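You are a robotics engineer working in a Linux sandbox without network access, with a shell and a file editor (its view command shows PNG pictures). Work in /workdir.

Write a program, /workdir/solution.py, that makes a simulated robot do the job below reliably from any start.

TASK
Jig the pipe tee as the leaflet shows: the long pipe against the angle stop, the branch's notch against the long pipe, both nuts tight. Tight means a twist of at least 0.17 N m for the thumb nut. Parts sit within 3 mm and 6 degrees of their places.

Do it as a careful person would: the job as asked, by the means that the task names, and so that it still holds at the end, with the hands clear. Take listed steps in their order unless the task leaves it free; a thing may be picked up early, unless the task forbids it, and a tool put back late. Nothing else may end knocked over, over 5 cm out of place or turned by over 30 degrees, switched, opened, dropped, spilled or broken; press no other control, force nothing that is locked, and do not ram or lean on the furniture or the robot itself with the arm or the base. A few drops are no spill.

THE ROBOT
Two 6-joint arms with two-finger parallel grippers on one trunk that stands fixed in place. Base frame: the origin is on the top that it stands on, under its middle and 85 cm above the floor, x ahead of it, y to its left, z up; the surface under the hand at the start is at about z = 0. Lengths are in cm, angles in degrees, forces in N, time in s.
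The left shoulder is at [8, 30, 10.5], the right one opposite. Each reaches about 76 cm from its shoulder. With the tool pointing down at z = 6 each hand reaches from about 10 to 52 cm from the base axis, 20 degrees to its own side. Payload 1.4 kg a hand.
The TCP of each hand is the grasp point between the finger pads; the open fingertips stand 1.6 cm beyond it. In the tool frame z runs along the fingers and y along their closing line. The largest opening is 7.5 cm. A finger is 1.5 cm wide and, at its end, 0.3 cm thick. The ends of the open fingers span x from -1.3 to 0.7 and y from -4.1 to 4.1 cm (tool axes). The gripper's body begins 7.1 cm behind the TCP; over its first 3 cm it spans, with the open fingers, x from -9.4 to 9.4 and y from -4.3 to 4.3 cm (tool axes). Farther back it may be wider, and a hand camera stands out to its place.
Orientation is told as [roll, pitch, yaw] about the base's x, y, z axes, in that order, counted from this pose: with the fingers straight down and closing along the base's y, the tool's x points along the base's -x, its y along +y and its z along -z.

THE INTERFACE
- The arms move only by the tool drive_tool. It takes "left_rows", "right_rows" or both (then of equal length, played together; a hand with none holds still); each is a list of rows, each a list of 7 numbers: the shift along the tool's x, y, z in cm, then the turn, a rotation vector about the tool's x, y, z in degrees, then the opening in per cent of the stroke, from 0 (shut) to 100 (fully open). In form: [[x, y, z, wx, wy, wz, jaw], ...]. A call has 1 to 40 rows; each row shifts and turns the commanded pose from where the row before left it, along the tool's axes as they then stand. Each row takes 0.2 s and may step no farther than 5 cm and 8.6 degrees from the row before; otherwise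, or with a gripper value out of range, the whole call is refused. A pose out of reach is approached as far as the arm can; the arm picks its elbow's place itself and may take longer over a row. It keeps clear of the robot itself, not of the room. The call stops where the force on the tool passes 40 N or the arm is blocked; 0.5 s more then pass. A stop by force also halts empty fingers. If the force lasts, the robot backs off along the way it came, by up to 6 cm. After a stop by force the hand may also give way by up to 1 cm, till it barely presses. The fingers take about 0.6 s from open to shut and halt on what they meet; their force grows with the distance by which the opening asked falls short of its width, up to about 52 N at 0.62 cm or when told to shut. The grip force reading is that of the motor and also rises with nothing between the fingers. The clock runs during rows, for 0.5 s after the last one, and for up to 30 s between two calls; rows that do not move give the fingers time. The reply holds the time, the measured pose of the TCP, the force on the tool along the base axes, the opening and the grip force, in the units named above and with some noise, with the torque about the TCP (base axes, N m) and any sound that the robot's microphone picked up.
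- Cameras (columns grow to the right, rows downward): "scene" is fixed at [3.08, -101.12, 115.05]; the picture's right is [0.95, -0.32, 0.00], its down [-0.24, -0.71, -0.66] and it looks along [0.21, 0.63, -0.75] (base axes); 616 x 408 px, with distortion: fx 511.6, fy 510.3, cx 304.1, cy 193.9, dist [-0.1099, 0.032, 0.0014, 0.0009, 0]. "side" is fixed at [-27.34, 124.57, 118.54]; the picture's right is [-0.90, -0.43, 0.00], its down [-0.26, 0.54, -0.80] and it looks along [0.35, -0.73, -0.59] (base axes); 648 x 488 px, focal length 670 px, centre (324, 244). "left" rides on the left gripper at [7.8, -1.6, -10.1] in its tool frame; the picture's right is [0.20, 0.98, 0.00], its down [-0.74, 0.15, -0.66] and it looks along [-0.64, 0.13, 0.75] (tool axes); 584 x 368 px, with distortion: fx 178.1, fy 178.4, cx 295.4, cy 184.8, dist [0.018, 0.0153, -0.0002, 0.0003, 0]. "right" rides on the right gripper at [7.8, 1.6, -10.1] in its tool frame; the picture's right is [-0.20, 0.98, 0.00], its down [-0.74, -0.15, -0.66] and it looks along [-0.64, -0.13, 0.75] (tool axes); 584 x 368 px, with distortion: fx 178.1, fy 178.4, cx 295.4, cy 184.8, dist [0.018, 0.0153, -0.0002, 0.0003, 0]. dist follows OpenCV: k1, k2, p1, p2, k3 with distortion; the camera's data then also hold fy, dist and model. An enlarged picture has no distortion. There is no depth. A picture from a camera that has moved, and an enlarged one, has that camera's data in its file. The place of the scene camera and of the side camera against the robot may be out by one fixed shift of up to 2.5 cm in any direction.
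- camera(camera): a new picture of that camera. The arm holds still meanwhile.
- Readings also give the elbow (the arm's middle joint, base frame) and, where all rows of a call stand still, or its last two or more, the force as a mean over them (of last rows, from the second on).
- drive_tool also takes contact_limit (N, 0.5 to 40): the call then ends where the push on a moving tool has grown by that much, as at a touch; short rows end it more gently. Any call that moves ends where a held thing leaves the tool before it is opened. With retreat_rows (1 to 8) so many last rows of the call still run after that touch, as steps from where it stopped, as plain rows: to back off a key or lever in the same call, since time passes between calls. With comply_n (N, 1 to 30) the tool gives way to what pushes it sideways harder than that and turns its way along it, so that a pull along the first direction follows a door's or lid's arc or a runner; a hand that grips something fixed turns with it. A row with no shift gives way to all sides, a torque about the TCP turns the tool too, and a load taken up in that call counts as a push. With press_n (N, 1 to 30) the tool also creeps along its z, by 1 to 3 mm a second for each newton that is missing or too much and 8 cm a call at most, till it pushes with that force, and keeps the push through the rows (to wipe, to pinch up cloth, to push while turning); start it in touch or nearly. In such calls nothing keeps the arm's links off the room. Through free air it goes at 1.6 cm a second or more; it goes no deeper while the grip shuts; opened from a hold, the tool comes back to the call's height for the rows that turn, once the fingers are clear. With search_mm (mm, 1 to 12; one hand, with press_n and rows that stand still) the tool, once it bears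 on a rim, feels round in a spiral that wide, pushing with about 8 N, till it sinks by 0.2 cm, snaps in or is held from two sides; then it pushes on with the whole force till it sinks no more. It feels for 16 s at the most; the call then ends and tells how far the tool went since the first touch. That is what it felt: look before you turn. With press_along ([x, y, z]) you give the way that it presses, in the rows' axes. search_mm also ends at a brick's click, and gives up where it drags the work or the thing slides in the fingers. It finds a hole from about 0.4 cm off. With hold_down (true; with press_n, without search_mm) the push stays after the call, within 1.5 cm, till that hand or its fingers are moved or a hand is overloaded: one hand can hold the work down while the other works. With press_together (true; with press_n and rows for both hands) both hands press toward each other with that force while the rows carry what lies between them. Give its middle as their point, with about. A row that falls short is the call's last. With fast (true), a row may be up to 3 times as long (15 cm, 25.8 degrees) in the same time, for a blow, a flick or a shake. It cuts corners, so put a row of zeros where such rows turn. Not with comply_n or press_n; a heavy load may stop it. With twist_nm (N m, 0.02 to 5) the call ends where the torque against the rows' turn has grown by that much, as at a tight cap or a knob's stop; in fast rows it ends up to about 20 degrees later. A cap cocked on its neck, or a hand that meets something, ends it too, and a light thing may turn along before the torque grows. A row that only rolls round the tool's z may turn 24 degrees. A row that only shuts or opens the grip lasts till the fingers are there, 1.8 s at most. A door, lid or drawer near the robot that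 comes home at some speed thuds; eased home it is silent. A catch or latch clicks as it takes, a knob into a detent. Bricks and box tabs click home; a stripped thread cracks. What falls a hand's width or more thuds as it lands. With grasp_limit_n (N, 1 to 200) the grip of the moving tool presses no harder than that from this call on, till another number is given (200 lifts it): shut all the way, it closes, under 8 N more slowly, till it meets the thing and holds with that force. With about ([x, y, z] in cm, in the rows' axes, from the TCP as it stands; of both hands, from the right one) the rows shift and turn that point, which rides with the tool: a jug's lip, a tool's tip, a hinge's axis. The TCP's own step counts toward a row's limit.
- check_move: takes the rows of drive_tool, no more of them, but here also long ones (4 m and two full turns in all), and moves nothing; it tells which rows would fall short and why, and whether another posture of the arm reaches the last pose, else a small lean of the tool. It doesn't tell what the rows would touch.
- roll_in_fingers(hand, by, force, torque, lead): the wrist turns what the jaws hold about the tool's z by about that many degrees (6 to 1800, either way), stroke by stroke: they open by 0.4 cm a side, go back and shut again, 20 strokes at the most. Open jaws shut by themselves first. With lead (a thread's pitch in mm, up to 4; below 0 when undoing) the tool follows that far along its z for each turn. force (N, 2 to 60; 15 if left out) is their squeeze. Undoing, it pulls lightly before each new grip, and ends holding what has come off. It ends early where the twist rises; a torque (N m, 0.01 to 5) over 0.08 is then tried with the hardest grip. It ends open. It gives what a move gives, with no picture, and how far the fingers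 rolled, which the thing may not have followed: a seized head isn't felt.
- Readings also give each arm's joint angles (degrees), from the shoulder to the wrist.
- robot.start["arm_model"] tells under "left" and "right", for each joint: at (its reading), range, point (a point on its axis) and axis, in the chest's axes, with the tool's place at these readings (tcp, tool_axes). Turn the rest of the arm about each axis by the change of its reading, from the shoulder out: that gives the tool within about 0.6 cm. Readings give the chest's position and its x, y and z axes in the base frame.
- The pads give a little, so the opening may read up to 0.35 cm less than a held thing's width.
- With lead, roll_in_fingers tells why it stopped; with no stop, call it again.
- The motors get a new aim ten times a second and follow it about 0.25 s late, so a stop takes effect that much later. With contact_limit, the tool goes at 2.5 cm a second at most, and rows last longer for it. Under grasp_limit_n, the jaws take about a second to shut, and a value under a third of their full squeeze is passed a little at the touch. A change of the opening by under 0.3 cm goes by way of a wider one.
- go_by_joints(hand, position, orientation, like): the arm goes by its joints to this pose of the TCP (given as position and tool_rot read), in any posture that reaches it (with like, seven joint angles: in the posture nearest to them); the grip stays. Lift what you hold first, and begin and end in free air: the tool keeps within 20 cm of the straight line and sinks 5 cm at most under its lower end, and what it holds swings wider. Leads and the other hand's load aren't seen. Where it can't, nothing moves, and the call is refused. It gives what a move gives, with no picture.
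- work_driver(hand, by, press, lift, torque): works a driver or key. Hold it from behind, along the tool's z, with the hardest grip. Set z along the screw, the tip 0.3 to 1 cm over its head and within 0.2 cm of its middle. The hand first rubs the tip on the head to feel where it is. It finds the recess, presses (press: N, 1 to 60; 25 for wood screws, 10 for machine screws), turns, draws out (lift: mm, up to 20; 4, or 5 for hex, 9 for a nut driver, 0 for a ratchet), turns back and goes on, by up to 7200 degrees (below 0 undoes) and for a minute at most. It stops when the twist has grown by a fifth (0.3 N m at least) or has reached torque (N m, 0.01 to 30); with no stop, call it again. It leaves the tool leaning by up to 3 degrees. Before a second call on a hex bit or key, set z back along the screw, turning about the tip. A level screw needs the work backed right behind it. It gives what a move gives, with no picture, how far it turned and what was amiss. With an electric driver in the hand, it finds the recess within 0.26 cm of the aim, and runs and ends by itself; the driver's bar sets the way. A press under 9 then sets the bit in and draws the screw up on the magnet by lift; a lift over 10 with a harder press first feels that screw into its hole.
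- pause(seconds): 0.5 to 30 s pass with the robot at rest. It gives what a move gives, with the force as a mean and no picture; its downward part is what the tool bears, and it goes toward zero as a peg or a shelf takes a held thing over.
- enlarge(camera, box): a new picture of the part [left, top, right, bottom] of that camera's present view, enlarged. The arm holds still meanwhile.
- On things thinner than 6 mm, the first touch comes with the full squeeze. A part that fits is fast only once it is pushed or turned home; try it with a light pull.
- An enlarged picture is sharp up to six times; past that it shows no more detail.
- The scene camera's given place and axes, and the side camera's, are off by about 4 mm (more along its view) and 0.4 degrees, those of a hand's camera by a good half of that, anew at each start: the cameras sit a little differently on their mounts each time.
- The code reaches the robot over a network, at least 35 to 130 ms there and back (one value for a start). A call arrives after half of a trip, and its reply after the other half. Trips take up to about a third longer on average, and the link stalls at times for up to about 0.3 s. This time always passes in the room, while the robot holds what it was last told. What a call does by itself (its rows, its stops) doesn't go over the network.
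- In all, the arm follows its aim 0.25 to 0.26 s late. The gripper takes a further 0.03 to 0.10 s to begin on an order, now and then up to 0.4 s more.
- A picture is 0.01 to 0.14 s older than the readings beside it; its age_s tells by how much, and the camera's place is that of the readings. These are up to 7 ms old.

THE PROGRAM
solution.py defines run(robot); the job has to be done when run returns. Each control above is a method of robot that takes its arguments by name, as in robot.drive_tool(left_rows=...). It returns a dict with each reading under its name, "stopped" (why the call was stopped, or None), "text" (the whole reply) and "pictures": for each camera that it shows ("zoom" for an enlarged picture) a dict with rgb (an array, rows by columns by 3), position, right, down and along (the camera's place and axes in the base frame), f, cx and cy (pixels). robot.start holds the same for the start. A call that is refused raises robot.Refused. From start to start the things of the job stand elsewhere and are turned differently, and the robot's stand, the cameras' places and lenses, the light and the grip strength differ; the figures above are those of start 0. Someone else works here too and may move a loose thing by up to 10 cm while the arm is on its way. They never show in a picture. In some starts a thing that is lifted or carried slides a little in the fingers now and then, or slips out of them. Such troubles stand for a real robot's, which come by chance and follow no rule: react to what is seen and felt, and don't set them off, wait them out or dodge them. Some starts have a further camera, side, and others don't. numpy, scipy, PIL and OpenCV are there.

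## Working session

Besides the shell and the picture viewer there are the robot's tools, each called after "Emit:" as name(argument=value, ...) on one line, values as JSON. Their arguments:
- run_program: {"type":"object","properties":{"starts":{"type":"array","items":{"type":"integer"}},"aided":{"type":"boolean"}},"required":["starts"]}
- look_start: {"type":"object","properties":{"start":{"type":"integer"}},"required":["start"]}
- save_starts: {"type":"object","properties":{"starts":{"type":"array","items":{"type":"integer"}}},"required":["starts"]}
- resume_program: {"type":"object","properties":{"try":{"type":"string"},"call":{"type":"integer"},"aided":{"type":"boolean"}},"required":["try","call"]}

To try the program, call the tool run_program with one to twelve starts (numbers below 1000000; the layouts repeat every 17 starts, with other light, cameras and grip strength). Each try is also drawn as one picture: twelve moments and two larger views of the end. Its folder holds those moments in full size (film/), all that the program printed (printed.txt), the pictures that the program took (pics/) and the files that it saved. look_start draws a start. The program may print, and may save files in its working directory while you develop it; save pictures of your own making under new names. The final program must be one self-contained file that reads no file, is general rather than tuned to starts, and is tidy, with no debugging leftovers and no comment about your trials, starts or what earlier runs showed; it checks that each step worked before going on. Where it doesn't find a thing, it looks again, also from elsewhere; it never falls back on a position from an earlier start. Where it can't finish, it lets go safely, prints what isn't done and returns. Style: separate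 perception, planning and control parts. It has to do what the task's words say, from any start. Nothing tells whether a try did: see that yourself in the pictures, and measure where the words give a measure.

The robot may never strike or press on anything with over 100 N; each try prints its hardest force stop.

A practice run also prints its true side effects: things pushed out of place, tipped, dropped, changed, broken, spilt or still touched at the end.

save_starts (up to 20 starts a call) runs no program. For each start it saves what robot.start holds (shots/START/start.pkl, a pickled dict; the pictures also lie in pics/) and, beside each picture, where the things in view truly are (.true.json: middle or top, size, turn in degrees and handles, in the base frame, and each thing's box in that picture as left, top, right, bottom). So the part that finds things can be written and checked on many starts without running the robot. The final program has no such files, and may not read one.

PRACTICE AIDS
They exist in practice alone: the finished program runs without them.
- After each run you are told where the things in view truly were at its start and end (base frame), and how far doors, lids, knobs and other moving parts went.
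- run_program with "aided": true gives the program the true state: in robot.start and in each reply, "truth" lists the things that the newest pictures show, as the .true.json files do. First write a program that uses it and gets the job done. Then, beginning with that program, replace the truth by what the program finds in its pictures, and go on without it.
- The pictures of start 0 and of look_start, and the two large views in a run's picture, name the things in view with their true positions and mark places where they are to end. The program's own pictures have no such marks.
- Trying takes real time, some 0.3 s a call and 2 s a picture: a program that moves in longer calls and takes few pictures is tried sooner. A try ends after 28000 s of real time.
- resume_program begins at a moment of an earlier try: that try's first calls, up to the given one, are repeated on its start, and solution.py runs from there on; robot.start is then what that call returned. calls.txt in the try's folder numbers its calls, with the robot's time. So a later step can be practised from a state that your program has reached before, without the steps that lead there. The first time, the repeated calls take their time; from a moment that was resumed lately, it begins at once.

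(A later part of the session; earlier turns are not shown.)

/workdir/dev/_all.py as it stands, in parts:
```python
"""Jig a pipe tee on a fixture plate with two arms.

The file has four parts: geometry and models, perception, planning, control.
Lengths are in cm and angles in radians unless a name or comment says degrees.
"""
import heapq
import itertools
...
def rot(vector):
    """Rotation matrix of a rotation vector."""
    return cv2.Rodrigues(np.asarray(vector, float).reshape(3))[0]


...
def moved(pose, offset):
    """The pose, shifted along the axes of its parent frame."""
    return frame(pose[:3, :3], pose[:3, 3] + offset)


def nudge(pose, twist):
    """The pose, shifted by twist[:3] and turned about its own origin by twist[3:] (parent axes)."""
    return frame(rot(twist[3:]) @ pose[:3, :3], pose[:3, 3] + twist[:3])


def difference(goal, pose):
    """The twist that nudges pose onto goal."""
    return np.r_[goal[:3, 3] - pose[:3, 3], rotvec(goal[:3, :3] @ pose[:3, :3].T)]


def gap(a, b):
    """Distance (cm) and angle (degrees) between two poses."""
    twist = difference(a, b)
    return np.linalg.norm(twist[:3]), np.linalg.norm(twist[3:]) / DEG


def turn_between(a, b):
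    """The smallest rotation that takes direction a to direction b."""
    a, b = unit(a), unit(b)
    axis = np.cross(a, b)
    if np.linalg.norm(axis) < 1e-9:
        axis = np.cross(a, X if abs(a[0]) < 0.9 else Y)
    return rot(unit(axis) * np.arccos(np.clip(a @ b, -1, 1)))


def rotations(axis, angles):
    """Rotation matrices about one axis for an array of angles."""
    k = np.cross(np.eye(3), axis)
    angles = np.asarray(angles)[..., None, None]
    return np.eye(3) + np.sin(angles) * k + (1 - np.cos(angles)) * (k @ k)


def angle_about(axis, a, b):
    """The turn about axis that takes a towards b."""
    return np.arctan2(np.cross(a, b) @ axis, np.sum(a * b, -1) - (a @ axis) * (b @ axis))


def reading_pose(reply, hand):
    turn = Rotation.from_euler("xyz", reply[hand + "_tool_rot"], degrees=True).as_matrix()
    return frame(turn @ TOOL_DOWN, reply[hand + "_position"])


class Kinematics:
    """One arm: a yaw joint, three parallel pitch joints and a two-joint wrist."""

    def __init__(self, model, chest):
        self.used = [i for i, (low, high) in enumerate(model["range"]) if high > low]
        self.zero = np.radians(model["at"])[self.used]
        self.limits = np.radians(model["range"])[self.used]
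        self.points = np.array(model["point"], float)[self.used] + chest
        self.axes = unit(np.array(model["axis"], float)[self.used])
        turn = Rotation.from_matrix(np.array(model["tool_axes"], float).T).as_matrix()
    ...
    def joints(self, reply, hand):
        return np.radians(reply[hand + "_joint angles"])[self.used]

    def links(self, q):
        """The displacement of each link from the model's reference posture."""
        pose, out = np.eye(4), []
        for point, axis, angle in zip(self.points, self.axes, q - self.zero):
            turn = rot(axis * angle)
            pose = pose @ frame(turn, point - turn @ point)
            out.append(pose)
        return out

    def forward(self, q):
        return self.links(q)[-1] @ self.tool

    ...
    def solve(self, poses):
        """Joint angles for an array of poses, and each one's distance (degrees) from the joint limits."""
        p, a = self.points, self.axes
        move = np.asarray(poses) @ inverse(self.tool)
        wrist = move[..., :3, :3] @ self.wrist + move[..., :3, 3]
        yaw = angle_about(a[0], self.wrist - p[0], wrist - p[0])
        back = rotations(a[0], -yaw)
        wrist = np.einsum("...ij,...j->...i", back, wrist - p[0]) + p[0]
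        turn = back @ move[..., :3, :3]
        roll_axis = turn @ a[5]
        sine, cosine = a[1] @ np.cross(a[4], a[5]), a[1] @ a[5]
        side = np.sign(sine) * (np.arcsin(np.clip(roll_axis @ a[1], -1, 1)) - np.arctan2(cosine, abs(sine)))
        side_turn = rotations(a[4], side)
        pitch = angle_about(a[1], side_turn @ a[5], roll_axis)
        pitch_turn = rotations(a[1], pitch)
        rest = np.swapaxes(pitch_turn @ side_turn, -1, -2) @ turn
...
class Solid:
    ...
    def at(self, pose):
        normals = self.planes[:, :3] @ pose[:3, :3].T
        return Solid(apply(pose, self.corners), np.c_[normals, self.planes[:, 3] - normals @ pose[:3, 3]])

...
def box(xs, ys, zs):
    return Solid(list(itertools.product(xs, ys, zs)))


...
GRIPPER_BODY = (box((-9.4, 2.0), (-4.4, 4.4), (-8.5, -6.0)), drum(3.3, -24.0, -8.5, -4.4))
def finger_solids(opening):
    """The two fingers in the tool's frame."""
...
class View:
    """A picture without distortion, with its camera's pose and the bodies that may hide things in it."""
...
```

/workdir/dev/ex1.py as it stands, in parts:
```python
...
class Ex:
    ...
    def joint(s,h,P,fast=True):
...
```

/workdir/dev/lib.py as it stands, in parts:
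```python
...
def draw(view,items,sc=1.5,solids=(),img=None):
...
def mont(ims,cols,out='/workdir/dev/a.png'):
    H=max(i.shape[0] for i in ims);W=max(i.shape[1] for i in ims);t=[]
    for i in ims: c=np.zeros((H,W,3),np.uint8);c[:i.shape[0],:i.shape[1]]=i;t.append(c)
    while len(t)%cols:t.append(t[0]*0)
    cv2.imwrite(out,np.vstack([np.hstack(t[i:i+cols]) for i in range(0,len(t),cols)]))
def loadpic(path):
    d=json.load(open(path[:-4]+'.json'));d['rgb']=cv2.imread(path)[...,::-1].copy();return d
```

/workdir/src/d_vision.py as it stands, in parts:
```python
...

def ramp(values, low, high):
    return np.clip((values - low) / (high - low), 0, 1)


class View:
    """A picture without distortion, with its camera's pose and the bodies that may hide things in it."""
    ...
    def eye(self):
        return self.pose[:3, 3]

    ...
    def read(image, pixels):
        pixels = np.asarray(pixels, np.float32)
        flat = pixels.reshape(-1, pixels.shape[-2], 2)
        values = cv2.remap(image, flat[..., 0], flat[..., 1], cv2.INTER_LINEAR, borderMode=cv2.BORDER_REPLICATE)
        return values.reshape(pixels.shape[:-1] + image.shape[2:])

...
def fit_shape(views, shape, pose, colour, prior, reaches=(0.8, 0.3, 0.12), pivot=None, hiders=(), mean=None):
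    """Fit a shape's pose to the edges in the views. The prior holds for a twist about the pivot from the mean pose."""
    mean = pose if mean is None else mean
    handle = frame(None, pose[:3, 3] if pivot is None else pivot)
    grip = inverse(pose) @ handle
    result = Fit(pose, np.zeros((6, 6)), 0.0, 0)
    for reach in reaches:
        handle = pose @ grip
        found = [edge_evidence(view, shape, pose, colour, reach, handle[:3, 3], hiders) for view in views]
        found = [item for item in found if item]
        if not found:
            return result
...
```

View /workdir/dev/a.png

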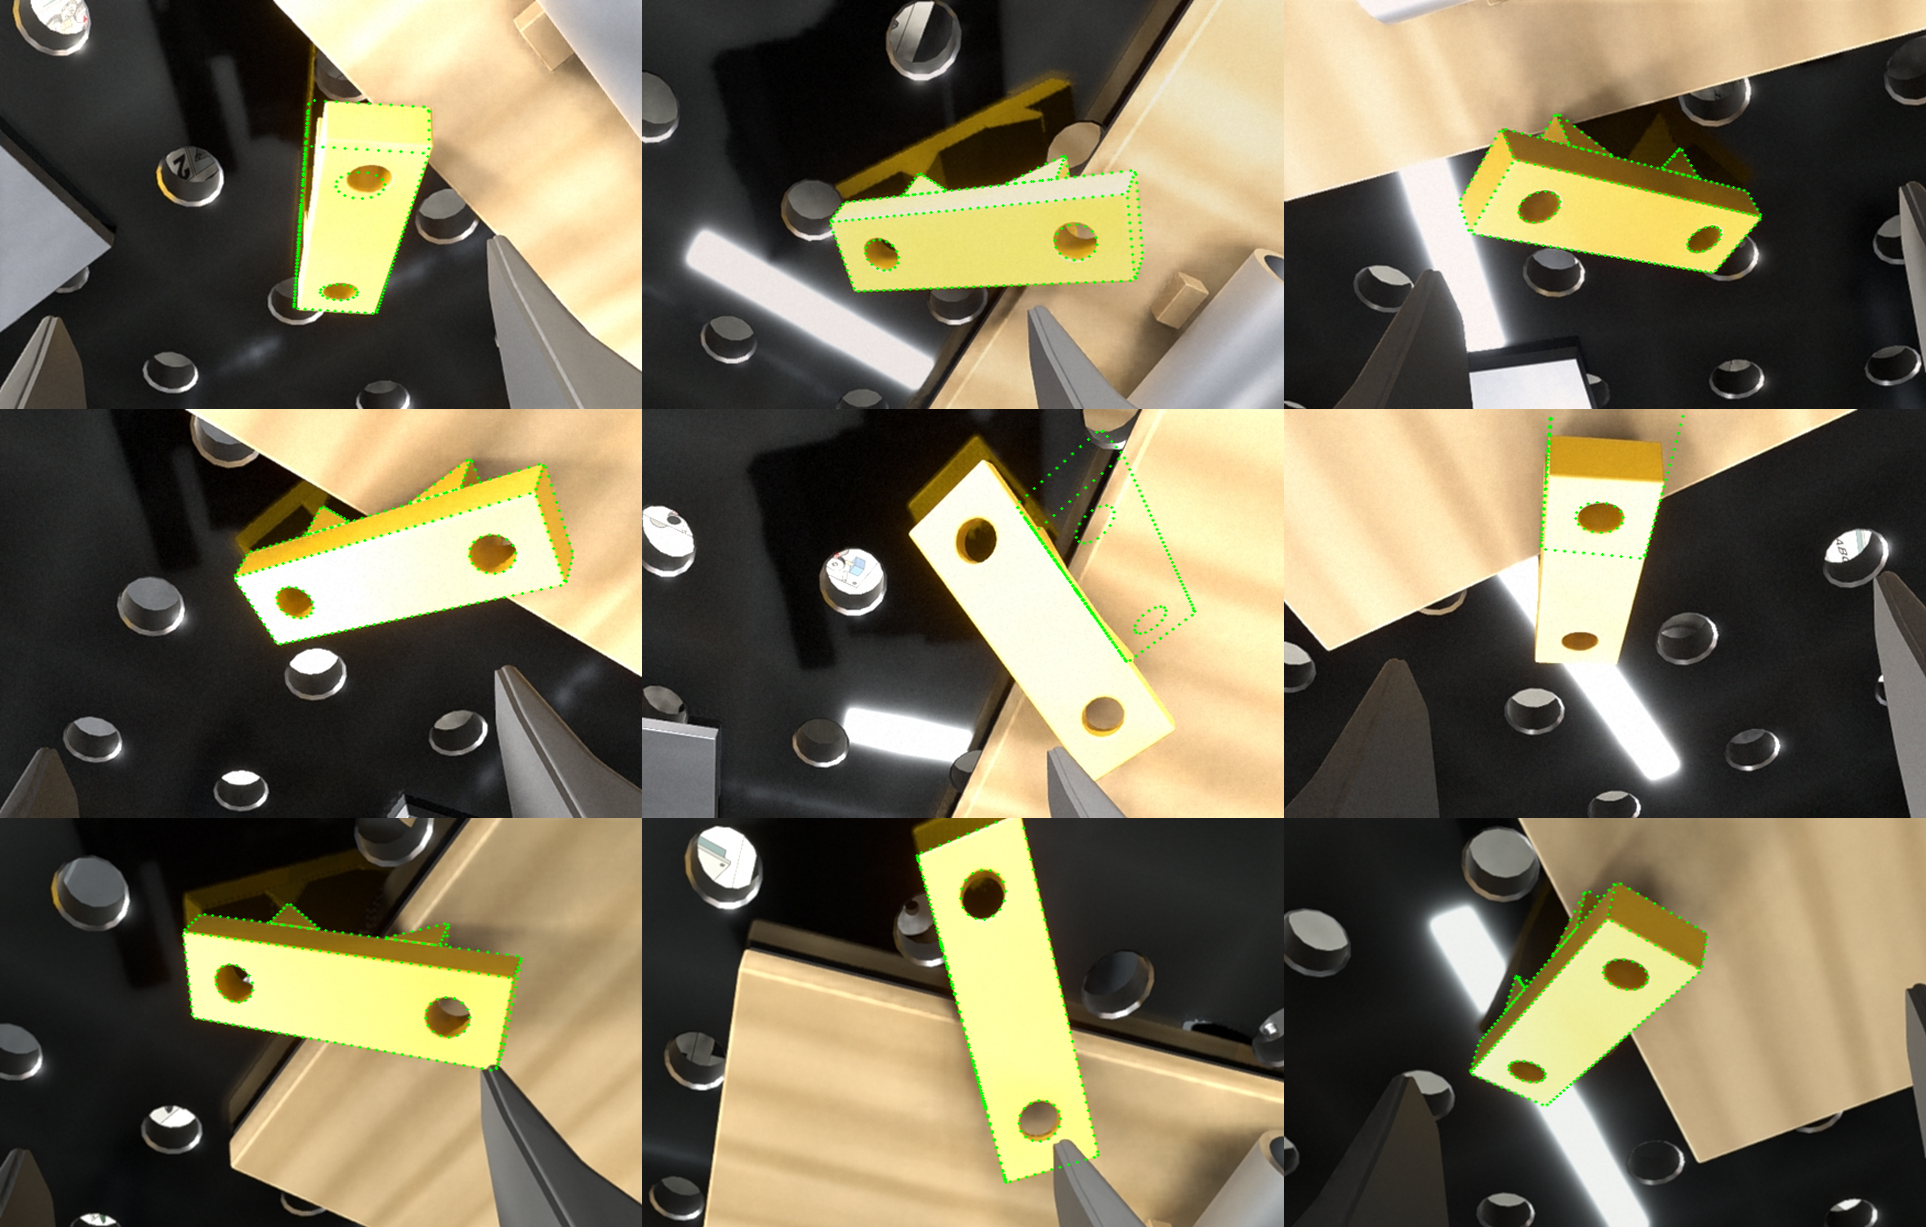

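```bash
cd /workdir; python - <<'E'
import sys; sys.path[:0]=['dev']
from lib import *
log=pickle.load(open('runs/006_start14/log.pkl','rb'))
ims=[]
for i in (4,6,7,10,13,16,8,14,25):
    l=log[i];c=list(l[2]['pictures'].values())[0];v=View(c);last=l[3];P=reading_pose(last,'left')
    ims.append(draw(v,[],1.1,[s.at(P) for s in [*finger_solids(last['left_opening']),*GRIPPER_BODY]]))
mont(ims,3)
E
```

```text
(no output)
```

View /workdir/dev/a.png

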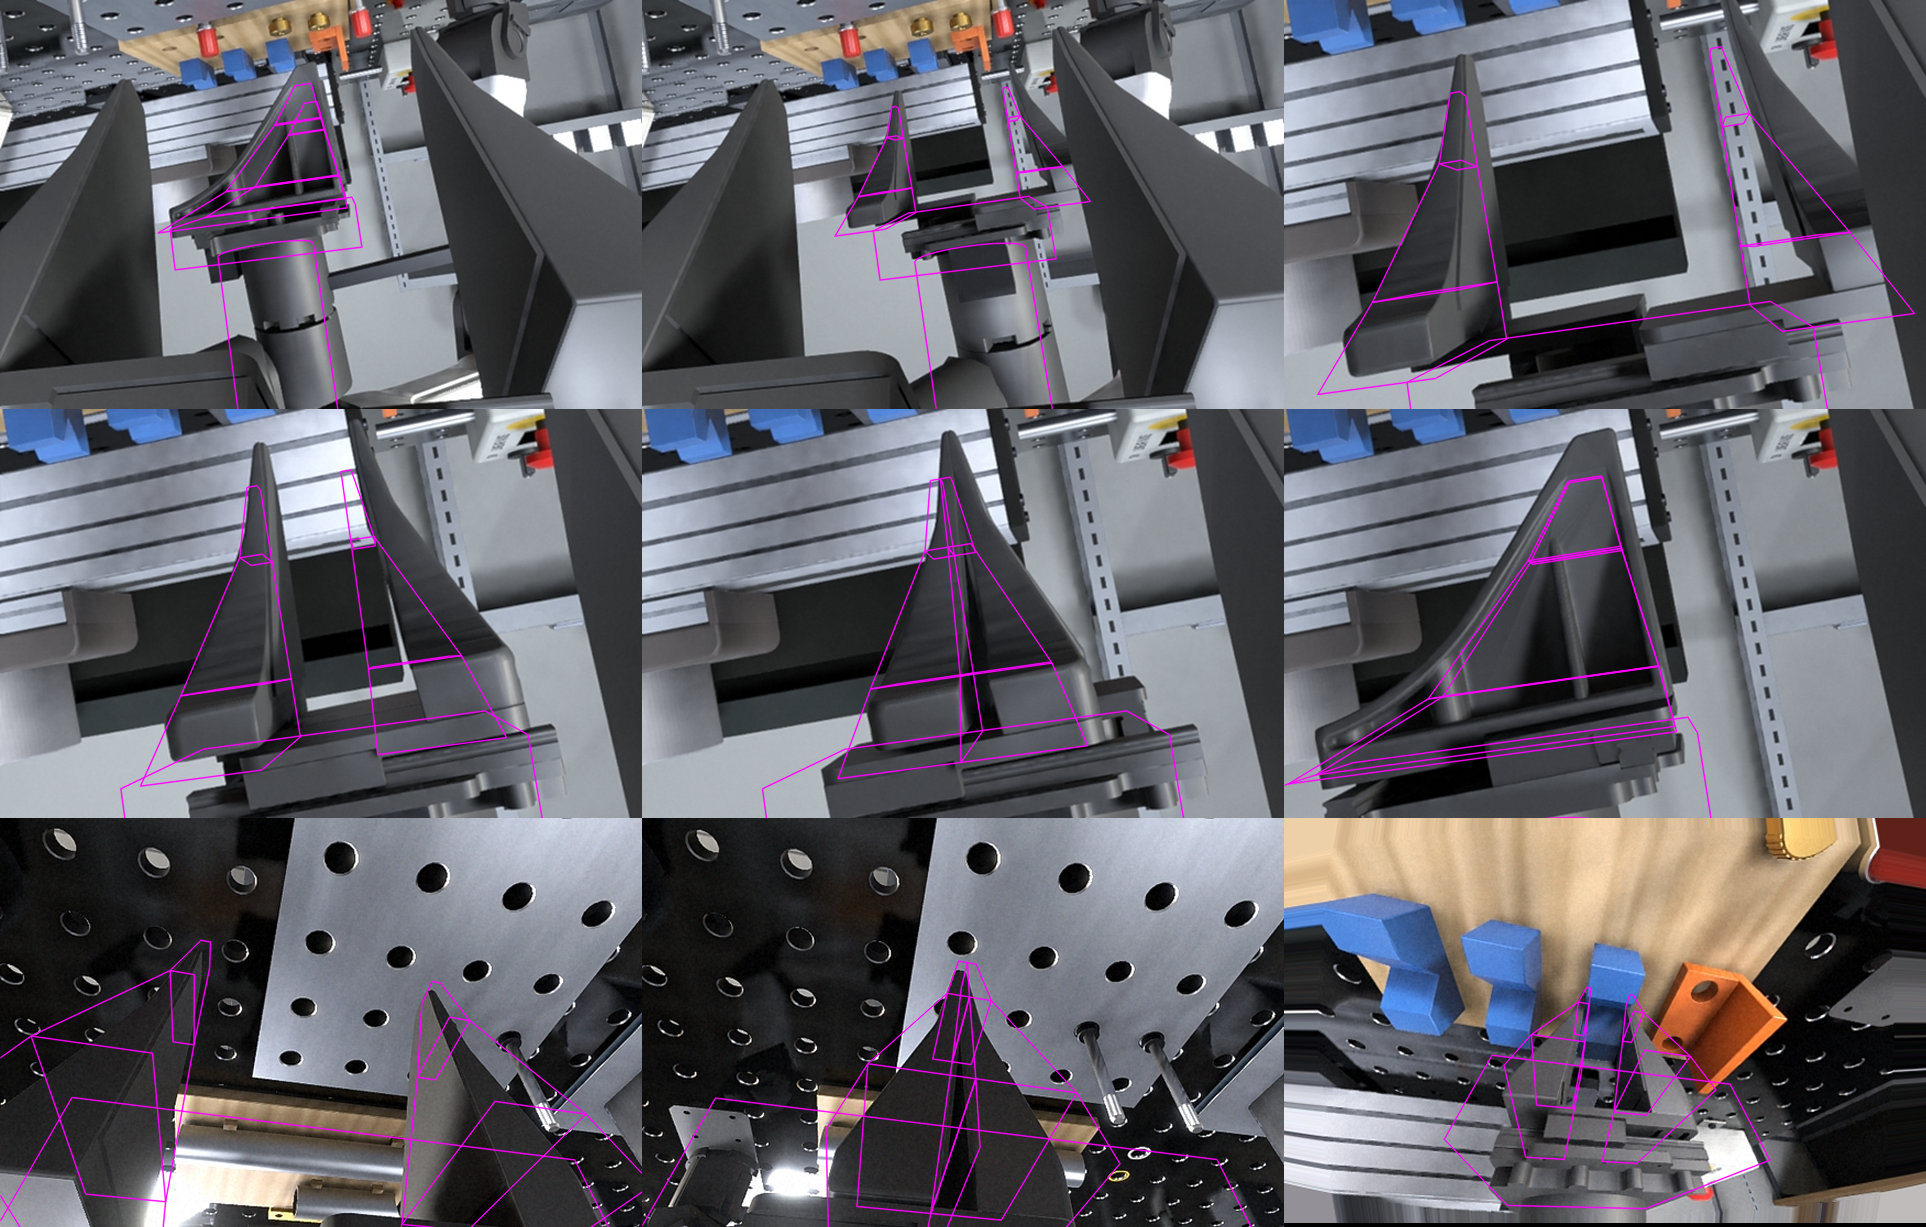

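```bash
cd /workdir; python - <<'E'
import sys; sys.path[:0]=['dev']
from lib import *
ims=[]
for s,cam,y0 in ((6,'scene',-4),(8,'side',-9),(9,'side',1),(16,'scene',41),(5,'side',21),(10,'side',31)):
    v=View(loadpic(f'shots/{s}/pics/000_{cam}.png'))
    ims.append(draw(v,[],1.0,[box((10,60),(y0+52,y0+60),(0,12))]))
mont(ims,3)
E
```

```text
(no output)
```

View /workdir/dev/a.png

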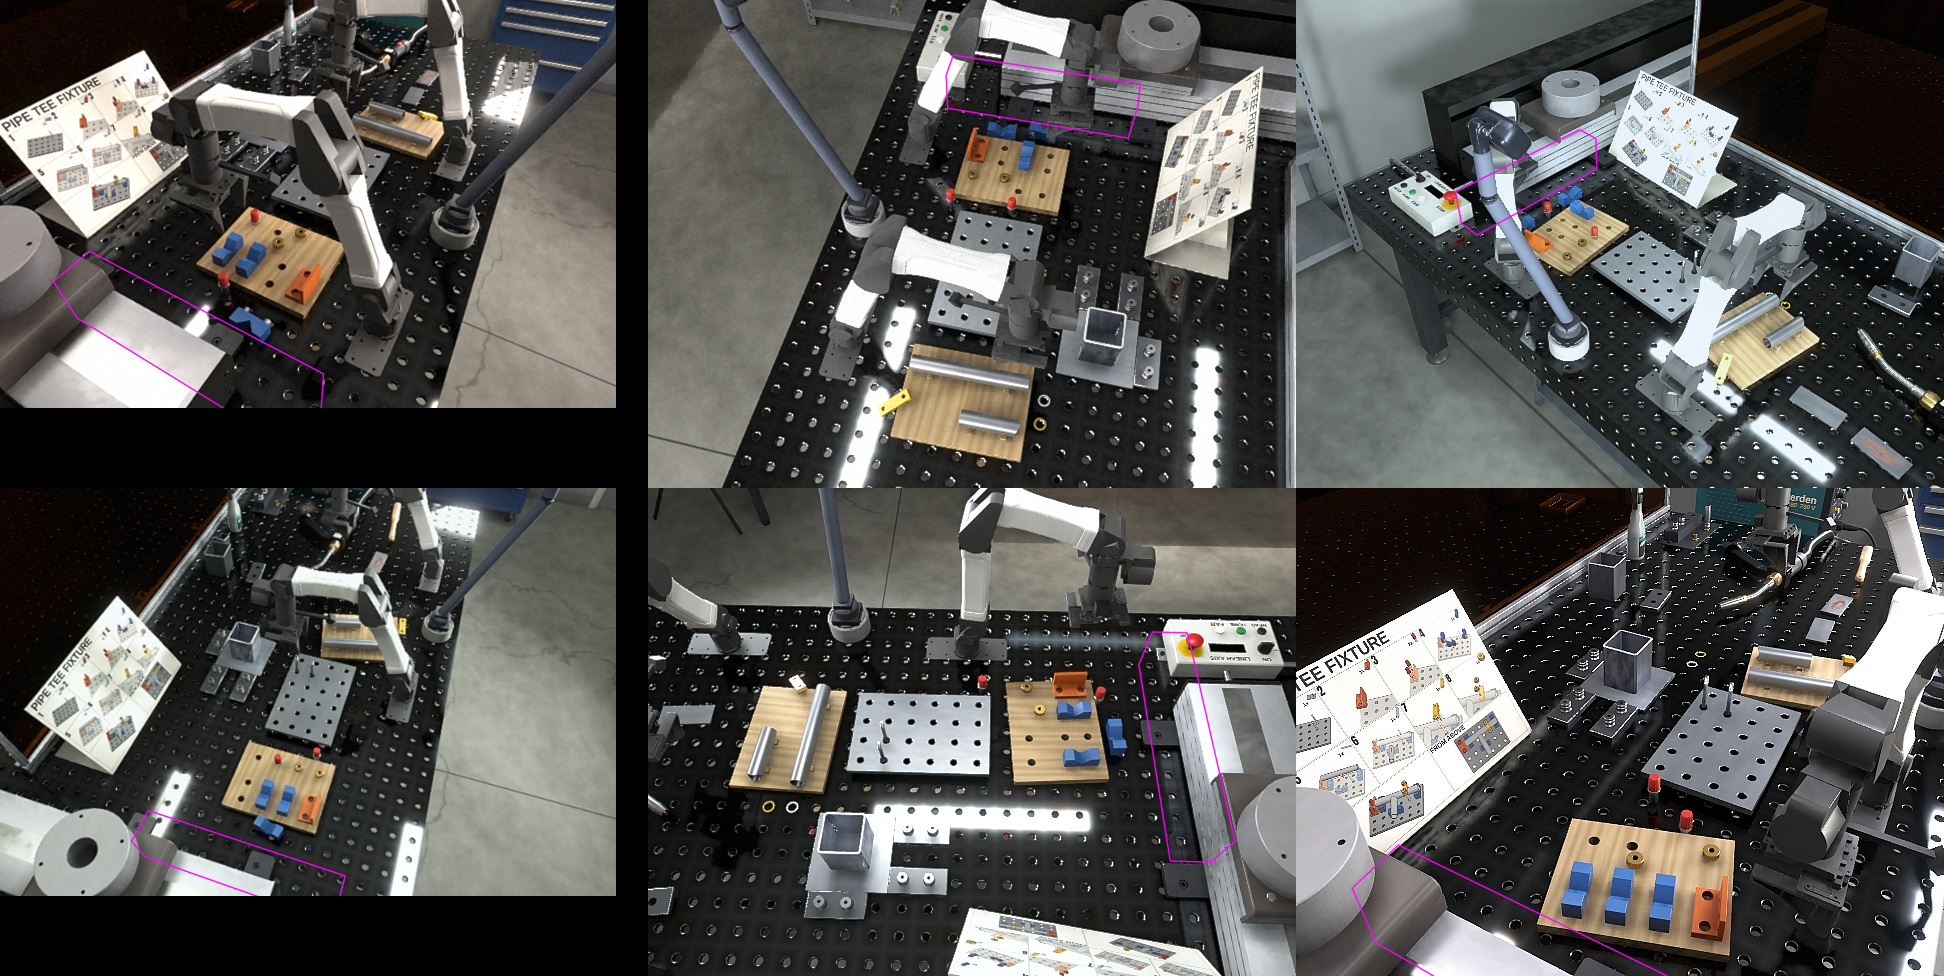

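```bash
cd /workdir; python - <<'E'
import sys; sys.path[:0]=['dev']
from lib import *
log=pickle.load(open('runs/006_start14/log.pkl','rb'))
st=log[0][2];print({k:v for k,v in st.items() if k not in('pictures','text','arm_model')})
print(st['arm_model']['left'])
for i in (20,21,22,24,27):
    r=log[i][2];print(log[i][0],{k:v for k,v in log[i][1].items() if 'rows' not in k});print({k:v for k,v in r.items() if k not in('pictures',) and not k.startswith('right')});print({n:{k:v for k,v in p.items() if k!='rgb'} for n,p in r['pictures'].items()})
K=Kinematics(st['arm_model']['left'],np.array(st['chest position']))
d=np.array([np.r_[gap(K.forward(K.joints(l[2],'left')),reading_pose(l[2],'left'))] for l in log if 'left_position' in l[2]]);print(d.max(0),d.mean(0))
E
grep -h -A3 "check_move" runs/00[23]*/printed.txt | head -20; head -c 1500 runs/006_start14/calls.txt
```

```text
{'stopped': None, 'time_s': 0.0, 'left_position': [39.78, 29.72, 13.2], 'left_tool_rot': [-0.2, 0.0, 0.2], 'left_contact_force': [0.1, -1.1, -0.9], 'left_moment': [-0.06, 0.0, -0.03], 'left_opening': 7.51, 'left_gripper_force': 0.0, 'left_joint angles': [0.3, 24.8, 0.0, 72.6, 82.5, 89.8, 0.5], 'left_elbow': [19.11, 29.89, 34.49], 'right_position': [39.86, -29.75, 13.13], 'right_tool_rot': [0.2, -0.2, -0.2], 'right_contact_force': [-0.1, 0.3, -1.0], 'right_moment': [0.03, -0.04, -0.02], 'right_opening': 7.51, 'right_gripper_force': 0.0, 'right_joint angles': [0.2, 24.8, 0.0, 72.8, 82.2, 89.8, 0.4], 'right_elbow': [19.11, -29.9, 34.51], 'chest position': [-0.0, 0.01, 10.49], 'chest axes': [[1.0, 0.0, 0.0], [0.0, 1.0, 0.0], [0.0, 0.0, 1.0]]}
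{'at': [0.3, 24.83, 0.0, 72.63, 82.5, 89.75, 0.48], 'range': [[-148.0, 173.0], [-88.0, 118.0], [0.0, 0.0], [2.0, 175.0], [-88.0, 88.0], [2.0, 178.0], [-118.0, 118.0]], 'point': [[6.0, 30.0, -4.09], [8.0, 29.99, 0.0], [8.0, 29.99, 0.0], [19.09, 29.93, 23.96], [44.16, 29.8, 26.73], [48.11, 29.78, 19.34], [44.17, 29.79, 15.8]], 'axis': [[0.0, 0.0, -1.0], [0.0052, 1.0, 0.0], [0.0, 0.0, 0.0], [0.0052, 1.0, 0.0], [0.0052, 1.0, 0.0], [1.0, -0.0052, 0.0008], [-0.0008, 0.0043, 1.0]], 'slides': [False, False, False, False, False, False, False], 'tcp': [39.78, 29.72, 2.7], 'tool_axes': [[-1.0, -0.0032, -0.0007], [-0.0032, 1.0, -0.0043], [0.0008, -0.0043, -1.0]]}
drive_tool {}
{'stopped': None, 'text': "time_s: 16.4\nleft_position: [29.07, 40.92, 8.3]\nleft_tool_rot: [0.0, 0.2, 89.9]\nleft_contact_force: [0.5, 0.3, 0.1]\nleft_moment: [0.01, 0.01, -0.02]\nleft_opening: 4.59\nleft_gripper_force: 0.0\nleft_joint angles: [-33.7, 2.0, 0.0, 112.2, 65.9, 89.8, 56.2]\nleft_elbow: [8.4, 31.59, 36.91]\nright_position: [24.1, -14.04, 16.79]\nright_tool_rot: [-0.1, -44.2, 89.9]\nright_contact_force: [0.8, -0.1, 0.2]\nright_moment: [-0.01, 0.01, -0.01]\nright_opening: 7.51\nright_gripper_force: 0.1\nright_joint angles: [22.5, -22.2, 0.0, 117.4, 64.2, 50.0, -59.8]\nright_elbow: [-1.4, -33.09, 34.89]\nleft joints allow a turn about the tool's z of: [190.0, -60.0]\nchest position: [-0.0, 0.01, 10.49]\nchest axes: [[1.0, 0.0, 0.0], [0.0, 1.0, 0.0], [0.0, 0.0, 1.0]]", 'time_s': 16.4, 'left_position': [29.07, 40.92, 8.3], 'left_tool_rot': [0.0, 0.2, 89.9], 'left_contact_force': [0.5, 0.3, 0.1], 'left_moment': [0.01, 0.01, -0.02], 'left_opening': 4.59, 'left_gripper_force': 0.0, 'left_joint angles': [-33.7, 2.0, 0.0, 112.2, 65.9, 89.8, 56.2], 'left_elbow': [8.4, 31.59, 36.91], "left joints allow a turn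 about the tool's z of": [190.0, -60.0], 'chest position': [-0.0, 0.01, 10.49], 'chest axes': [[1.0, 0.0, 0.0], [0.0, 1.0, 0.0], [0.0, 0.0, 1.0]]}
{}
camera {'camera': 'left'}
{'stopped': None, 'text': 'taken', 'taken': ''}
{'left': {'position': array([30.68, 33.16, 18.43]), 'right': array([-0.98, -0.2 ,  0.  ]), 'down': array([-0.15,  0.74,  0.65]), 'along': array([-0.13,  0.64, -0.76]), 'f': 178.1, 'cx': 295.4, 'cy': 184.8, 'fy': 178.4, 'dist': array([ 0.02,  0.02, -0.  ,  0.  ,  0.  ]), 'model': 'radial', 'age_s': 0.04}}
drive_tool {'contact_limit': 10}
{'stopped': None, 'text': "time_s: 18.8\nleft_position: [29.03, 40.87, 4.31]\nleft_tool_rot: [0.0, 0.2, 89.8]\nleft_contact_force: [0.6, 0.3, 1.2]\nleft_moment: [0.01, 0.0, 0.01]\nleft_opening: 4.59\nleft_gripper_force: 0.0\nleft_joint angles: [-33.6, 4.2, 0.0, 119.2, 56.7, 89.8, 56.1]\nleft_elbow: [9.29, 32.2, 36.8]\nright_position: [24.1, -14.04, 16.79]\nright_tool_rot: [-0.1, -44.2, 89.9]\nright_contact_force: [-0.2, -0.4, 0.0]\nright_moment: [0.0, -0.02, -0.02]\nright_opening: 7.51\nright_gripper_force: 0.0\nright_joint angles: [22.5, -22.2, 0.0, 117.4, 64.2, 49.9, -59.8]\nright_elbow: [-1.4, -33.09, 34.89]\nleft joints allow a turn about the tool's z of: [190.0, -60.0]\nchest position: [-0.0, 0.01, 10.49]\nchest axes: [[1.0, 0.0, 0.0], [0.0, 1.0, 0.0], [0.0, 0.0, 1.0]]", 'time_s': 18.8, 'left_position': [29.03, 40.87, 4.31], 'left_tool_rot': [0.0, 0.2, 89.8], 'left_contact_force': [0.6, 0.3, 1.2], 'left_moment': [0.01, 0.0, 0.01], 'left_opening': 4.59, 'left_gripper_force': 0.0, 'left_joint angles': [-33.6, 4.2, 0.0, 119.2, 56.7, 89.8, 56.1], 'left_elbow': [9.29, 32.2, 36.8], "left joints allow a turn about the tool's z of": [190.0, -60.0], 'chest position': [-0.0, 0.01, 10.49], 'chest axes': [[1.0, 0.0, 0.0], [0.0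, 1.0, 0.0], [0.0, 0.0, 1.0]]}
{}
drive_tool {'grasp_limit_n': 25}
{'stopped': None, 'text': "time_s: 20.7\nleft_position: [29.08, 40.86, 4.23]\nleft_tool_rot: [-0.1, 0.1, 89.7]\nleft_contact_force: [0.0, 0.2, 0.2]\nleft_mean force: [0.0, 0.26, 0.81]\nleft_moment: [-0.06, 0.04, -0.04]\nleft_opening: 2.78\nleft_gripper_force: 22.0\nleft_joint angles: [-33.5, 4.2, 0.0, 119.4, 56.4, 89.9, 56.2]\nleft_elbow: [9.29, 32.2, 36.8]\nright_position: [24.1, -14.04, 16.79]\nright_tool_rot: [-0.1, -44.2, 89.9]\nright_contact_force: [-0.3, -0.5, -0.2]\nright_mean force: [0.01, 0.03, 0.02]\nright_moment: [0.0, 0.01, 0.02]\nright_opening: 7.51\nright_gripper_force: 0.0\nright_joint angles: [22.5, -22.2, 0.0, 117.4, 64.2, 49.9, -59.8]\nright_elbow: [-1.4, -33.09, 34.89]\nleft joints allow a turn about the tool's z of: [190.0, -60.0]\nchest position: [-0.0, 0.01, 10.49]\nchest axes: [[1.0, 0.0, 0.0], [0.0, 1.0, 0.0], [0.0, 0.0, 1.0]]", 'time_s': 20.7, 'left_position': [29.08, 40.86, 4.23], 'left_tool_rot': [-0.1, 0.1, 89.7], 'left_contact_force': [0.0, 0.2, 0.2], 'left_mean force': [0.0, 0.26, 0.81], 'left_moment': [-0.06, 0.04, -0.04], 'left_opening': 2.78, 'left_gripper_force': 22.0, 'left_joint angles': [-33.5, 4.2, 0.0, 119.4, 56.4, 89.9, 56.2], 'left_elbow': [9.29, 32.2, 36.8], "left joints allow a turn about the tool's z of": [190.0, -60.0], 'chest position': [-0.0, 0.01, 10.49], 'chest axes': [[1.0, 0.0, 0.0], [0.0, 1.0, 0.0], [0.0, 0.0, 1.0]]}
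{}
enlarge {'camera': 'left', 'box': [191, 102, 398, 232]}
{'stopped': None, 'text': '2.85 times; it has an f, cx and cy of its own', '2.85 times; it has an f, cx and cy of its own': ''}
{'zoom': {'position': array([30.69, 33.14, 20.2 ]), 'right': array([-0.98, -0.2 ,  0.  ]), 'down': array([-0.15,  0.74,  0.65]), 'along': array([-0.13,  0.64, -0.76]), 'f': 506.7, 'cx': 294.5, 'cy': 236.0, 'age_s': 0.039}}
[0.07 0.15] [0.03 0.09]
1 1.4 s drive_tool
2 2.8 s drive_tool
3 4.6 s drive_tool
4 4.7 s enlarge
5 6.5 s drive_tool
6 6.6 s enlarge
7 6.7 s enlarge
8 6.9 s enlarge
9 8.1 s drive_tool
10 8.2 s enlarge
11 8.3 s enlarge
12 9.3 s drive_tool
13 9.4 s enlarge
14 9.5 s enlarge
15 11.4 s drive_tool
16 11.5 s enlarge
17 12.7 s drive_tool
18 14.8 s drive_tool
19 15.6 s drive_tool
20 16.4 s drive_tool
21 16.6 s camera
22 18.8 s drive_tool
23 18.9 s camera
24 20.7 s drive_tool
25 20.8 s camera
26 22.2 s drive_tool
27 22.3 s enlarge
28 23.1 s drive_tool
29 25.1 s drive_tool
30 25.2 s enlarge
31 27.2 s drive_tool
32 27.3 s enlarge
33 28.8 s drive_tool
34 28.9 s enlarge
35 30.7 s drive_tool
36 32.7 s drive_tool
37 33.7 s drive_tool
38 34.7 s drive_tool
39 35.5 s drive_tool
40 37.2 s drive_tool
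41 38.4 s drive_tool
42 40.0 s drive_tool
43 40.8 s drive_tool
44 42.6 s drive_tool
45 43.4 s drive_tool
46 44.3 s drive_tool
47 44.4 s camera
48 46.6 s drive_tool
49 46.7 s camera
50 49.2 s drive_tool
51 49.2 s camera
52 50.7 s drive_tool
53 50.8 s enlarge
54 51.6 s drive_tool
55 53.4 s drive_tool
56 53.5 s enlarge
57 54.9 s drive_tool
58 55.0 s enlarge
59 56.9 s drive_tool
60 57.9 s drive_tool
61 58.9 s drive_tool
62 60.0 s drive_tool
63 60.8 s drive_tool
64 62.4 s drive_tool
65 63.4 s drive_tool
66 65.1 s drive_tool
67 66.0 s drive_tool
68 67.0 s drive_tool
69 67.8 s drive_tool
70 68.6 s drive_tool
71 68.7 s camera
72 70.9 s drive_tool
73 71.0 s camera
74 73.0 s drive_tool
75 73.1 s camera
76 74.8 s drive_tool
77 74.9 s e
```

```bash
cd /workdir; cp -r src src_old; cat > src/a_geometry.py <<'E'
"""Jig a pipe tee on a fixture plate with two arms.

The parts of this file: geometry, models, perception, planning, control, and the job itself.
Lengths are in cm and angles in radians unless a name or comment says degrees. A pose is a 4 x 4 matrix.
The world frame is the base frame, shifted so that the fixture plate stands where it was first seen.
"""
import itertools

import cv2
import numpy as np
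from scipy import ndimage
from scipy.spatial import ConvexHull
from scipy.spatial.transform import Rotation

HANDS = ("left", "right")
X, Y, Z = np.eye(3)
DEG = np.pi / 180
TOOL_DOWN = np.diag([-1.0, 1.0, -1.0])


class Trouble(Exception):
    """Something did not go as planned; the step is to be tried afresh."""


# ============================================================================
# Geometry
# ============================================================================

def norm(vectors):
    return np.linalg.norm(vectors, axis=-1)


def unit(vectors):
    return np.asarray(vectors, float) / np.maximum(norm(vectors), 1e-12)[..., None]


def ramp(values, low, high):
    return np.clip((values - low) / (high - low), 0, 1)


def rot(vector):
    """Rotation matrix of a rotation vector."""
    return cv2.Rodrigues(np.asarray(vector, float).reshape(3))[0]


def rotations(axis, angles):
    """Rotation matrices about one axis for an array of angles."""
    k = np.cross(np.eye(3), axis)
    angles = np.asarray(angles, float)[..., None, None]
    return np.eye(3) + np.sin(angles) * k + (1 - np.cos(angles)) * (k @ k)


def frame(rotation=np.eye(3), position=np.zeros(3)):
    pose = np.zeros(np.broadcast_shapes(np.shape(rotation)[:-2], np.shape(position)[:-1]) + (4, 4))
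    pose[..., :3, :3], pose[..., :3, 3], pose[..., 3, 3] = rotation, position, 1
    return pose


def shift(x=0.0, y=0.0, z=0.0):
    return frame(position=(x, y, z))


def spin(axis, degrees):
    return frame(rotations(axis, np.asarray(degrees) * DEG))


def inverse(pose):
    back = np.swapaxes(pose[..., :3, :3], -1, -2)
    return frame(back, -(back @ pose[..., :3, 3:])[..., 0])


def apply(pose, points):
    """Points (or one point) in the parent frame of a pose (or of each pose of an array)."""
    origin = pose[..., :3, 3] if np.ndim(points) == 1 else pose[..., None, :3, 3]
    return np.asarray(points, float) @ np.swapaxes(pose[..., :3, :3], -1, -2) + origin


def moved(pose, offset):
    """The pose, shifted along the axes of its parent frame."""
    return frame(pose[..., :3, :3], pose[..., :3, 3] + offset)


def nudge(pose, twist):
    """The pose, shifted by twist[:3] and turned about its own origin by twist[3:] (parent axes)."""
    return frame(rot(twist[3:]) @ pose[:3, :3], pose[:3, 3] + twist[:3])


def swung(pose, centre, turn):
    """The pose, turned by a rotation matrix (or by each of an array) about a point."""
    return frame(turn, centre - turn @ centre) @ pose


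def difference(goal, pose):
    """The twist that nudges pose onto goal."""
    turn = goal[..., :3, :3] @ np.swapaxes(pose[..., :3, :3], -1, -2)
    vector = Rotation.from_matrix(turn.reshape(-1, 3, 3)).as_rotvec().reshape(turn.shape[:-1])
    return np.concatenate([goal[..., :3, 3] - pose[..., :3, 3], vector], -1)


def gap(a, b):
    """Distance (cm) and angle (degrees) between two poses."""
    twist = difference(a, b)
    return norm(twist[..., :3]), norm(twist[..., 3:]) / DEG


def turn_between(a, b):
    """The smallest rotation that takes direction a to direction b."""
    a, b = unit(a), unit(b)
    axis = np.cross(a, b)
    if norm(axis) < 1e-9:
        axis = np.cross(a, X if abs(a[0]) < 0.9 else Y)
    return rot(unit(axis) * np.arccos(np.clip(a @ b, -1, 1)))


def angle_about(axis, a, b):
    """The turn about axis that takes a towards b."""
    return np.arctan2(np.cross(a, b) @ axis, np.sum(a * b, -1) - (a @ axis) * (b @ axis))


def reading_pose(reply, hand):
    turn = Rotation.from_euler("xyz", reply[hand + "_tool_rot"], degrees=True).as_matrix()
    return frame(turn @ TOOL_DOWN, reply[hand + "_position"])


class Kinematics:
    """One arm: a yaw joint, three parallel pitch joints and a two-joint wrist."""

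    def __init__(self, model, chest):
        used = [i for i, (low, high) in enumerate(model["range"]) if high > low]
        self.zero = np.radians(model["at"])[used]
        self.limits = np.radians(model["range"])[used]
        self.points = np.array(model["point"], float)[used] + chest
        self.axes = unit(np.array(model["axis"], float)[used])
        turn = Rotation.from_matrix(np.array(model["tool_axes"], float).T).as_matrix()
        self.tool = frame(turn, np.array(model["tcp"]) + chest)
        along = np.linalg.lstsq(np.c_[self.axes[4], -self.axes[5]], self.points[5] - self.points[4], rcond=None)[0]
        self.wrist = self.points[4] + along[0] * self.axes[4]
        self.base = self.points[0] * [1, 1, 0]

    def links(self, joints):
        """The displacement of each link from the model's reference posture."""
        pose, out = np.eye(4), []
        for point, axis, angle in zip(self.points, self.axes, np.moveaxis(joints - self.zero, -1, 0)):
            pose = pose @ swung(np.eye(4), point, rotations(axis, angle))
            out.append(pose)
        return out

    def forward(self, joints):
        return self.links(joints)[-1] @ self.tool

    def margin(self, joints):
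        """Degrees left to the nearest joint limit."""
        return np.minimum(joints - self.limits[:, 0], self.limits[:, 1] - joints).min(-1) / DEG

    def solve(self, poses):
        """Joint angles for poses, regardless of the joints' limits, and whether the arm is long enough."""
        p, a = self.points, self.axes
        move = poses @ inverse(self.tool)
        wrist = apply(move, self.wrist)
        yaw = angle_about(a[0], self.wrist - p[0], wrist - p[0])
        back = rotations(a[0], -yaw)
        wrist = np.einsum("...ij,...j->...i", back, wrist - p[0]) + p[0]
        turn = back @ move[..., :3, :3]
        roll_axis = turn @ a[5]
        sine, cosine = a[1] @ np.cross(a[4], a[5]), a[1] @ a[5]
        side = np.sign(sine) * (np.arcsin(np.clip(roll_axis @ a[1], -1, 1)) - np.arctan2(cosine, abs(sine)))
        side_turn = rotations(a[4], side)
        pitch = angle_about(a[1], side_turn @ a[5], roll_axis)
        pitch_turn = rotations(a[1], pitch)
        rest = np.swapaxes(pitch_turn @ side_turn, -1, -2) @ turn
        roll = angle_about(a[5], a[4], rest @ a[4])
        reach = wrist - pitch_turn @ (self.wrist - p[3]) - p[1]
        upper, fore = p[2] - p[1], p[3] - p[2]
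        bend_cosine = (norm(reach) ** 2 - upper @ upper - fore @ fore) / (2 * norm(upper) * norm(fore))
        bend = angle_about(a[1], upper, fore)
        elbow = np.sign(bend) * np.arccos(np.clip(bend_cosine, -1, 1)) - bend
        shoulder = angle_about(a[1], upper + rotations(a[1], elbow) @ fore, reach)
        change = np.stack([yaw, shoulder, elbow, pitch - shoulder - elbow, side, roll], -1)
        middle = self.limits.mean(1)
        return (self.zero + change - middle + np.pi) % (2 * np.pi) - np.pi + middle, np.abs(bend_cosine) < 0.95

    def torques(self, joints, load):
        """Roughly the torque (N m) that the arm's own weight and a load (kg) put on each joint."""
        links, p = self.links(joints), self.points
        hand = links[5] @ self.tool
        masses = ((1, 1.2, apply(links[1], (p[1] + p[2]) / 2)), (2, 1.0, apply(links[2], (p[2] + p[3]) / 2)),
                  (3, 0.5, apply(links[3], self.wrist)), (5, 0.9, apply(hand, np.array([-3.5, 0, -9]))),
                  (5, load, hand[..., :3, 3]))
        out = []
        for i, link in enumerate(links):
            lever = sum(np.asarray(mass)[..., None] * (at - apply(link, p[i])) for k, mass, at in masses if k >= i)
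            out.append(0.0981 * np.sum(np.cross(lever, -Z) * (link[..., :3, :3] @ self.axes[i]), -1))
        return np.stack(out, -1)
E
python - <<'E'
import re
s=open('/workdir/src/d_vision.py').read()
s=s.replace('''def ramp(values, low, high):
    return np.clip((values - low) / (high - low), 0, 1)


''','').replace("frame(None, pose[:3, 3] if pivot is None else pivot)","frame(position=pose[:3, 3] if pivot is None else pivot)")
open('/workdir/src/d_vision.py','w').write(s)
E
python - <<'E'
import sys; sys.path[:0]=['/workdir/dev']
from lib import *
# pipe pictures available?
log=pickle.load(open('/workdir/runs/005_start14/log.pkl','rb'))
ims=[]
for i,l in enumerate(log):
    if l[0] in('enlarge',) and l[1]['camera']=='right':
        im=list(l[2]['pictures'].values())[0]['rgb'][...,::-1].copy();im=cv2.resize(im,None,fx=.55,fy=.55,interpolation=cv2.INTER_AREA);cv2.putText(im,str(i),(5,20),0,.7,(0,255,0),2);ims.append(im)
mont(ims,5)
E
```

```text
(no output)
```

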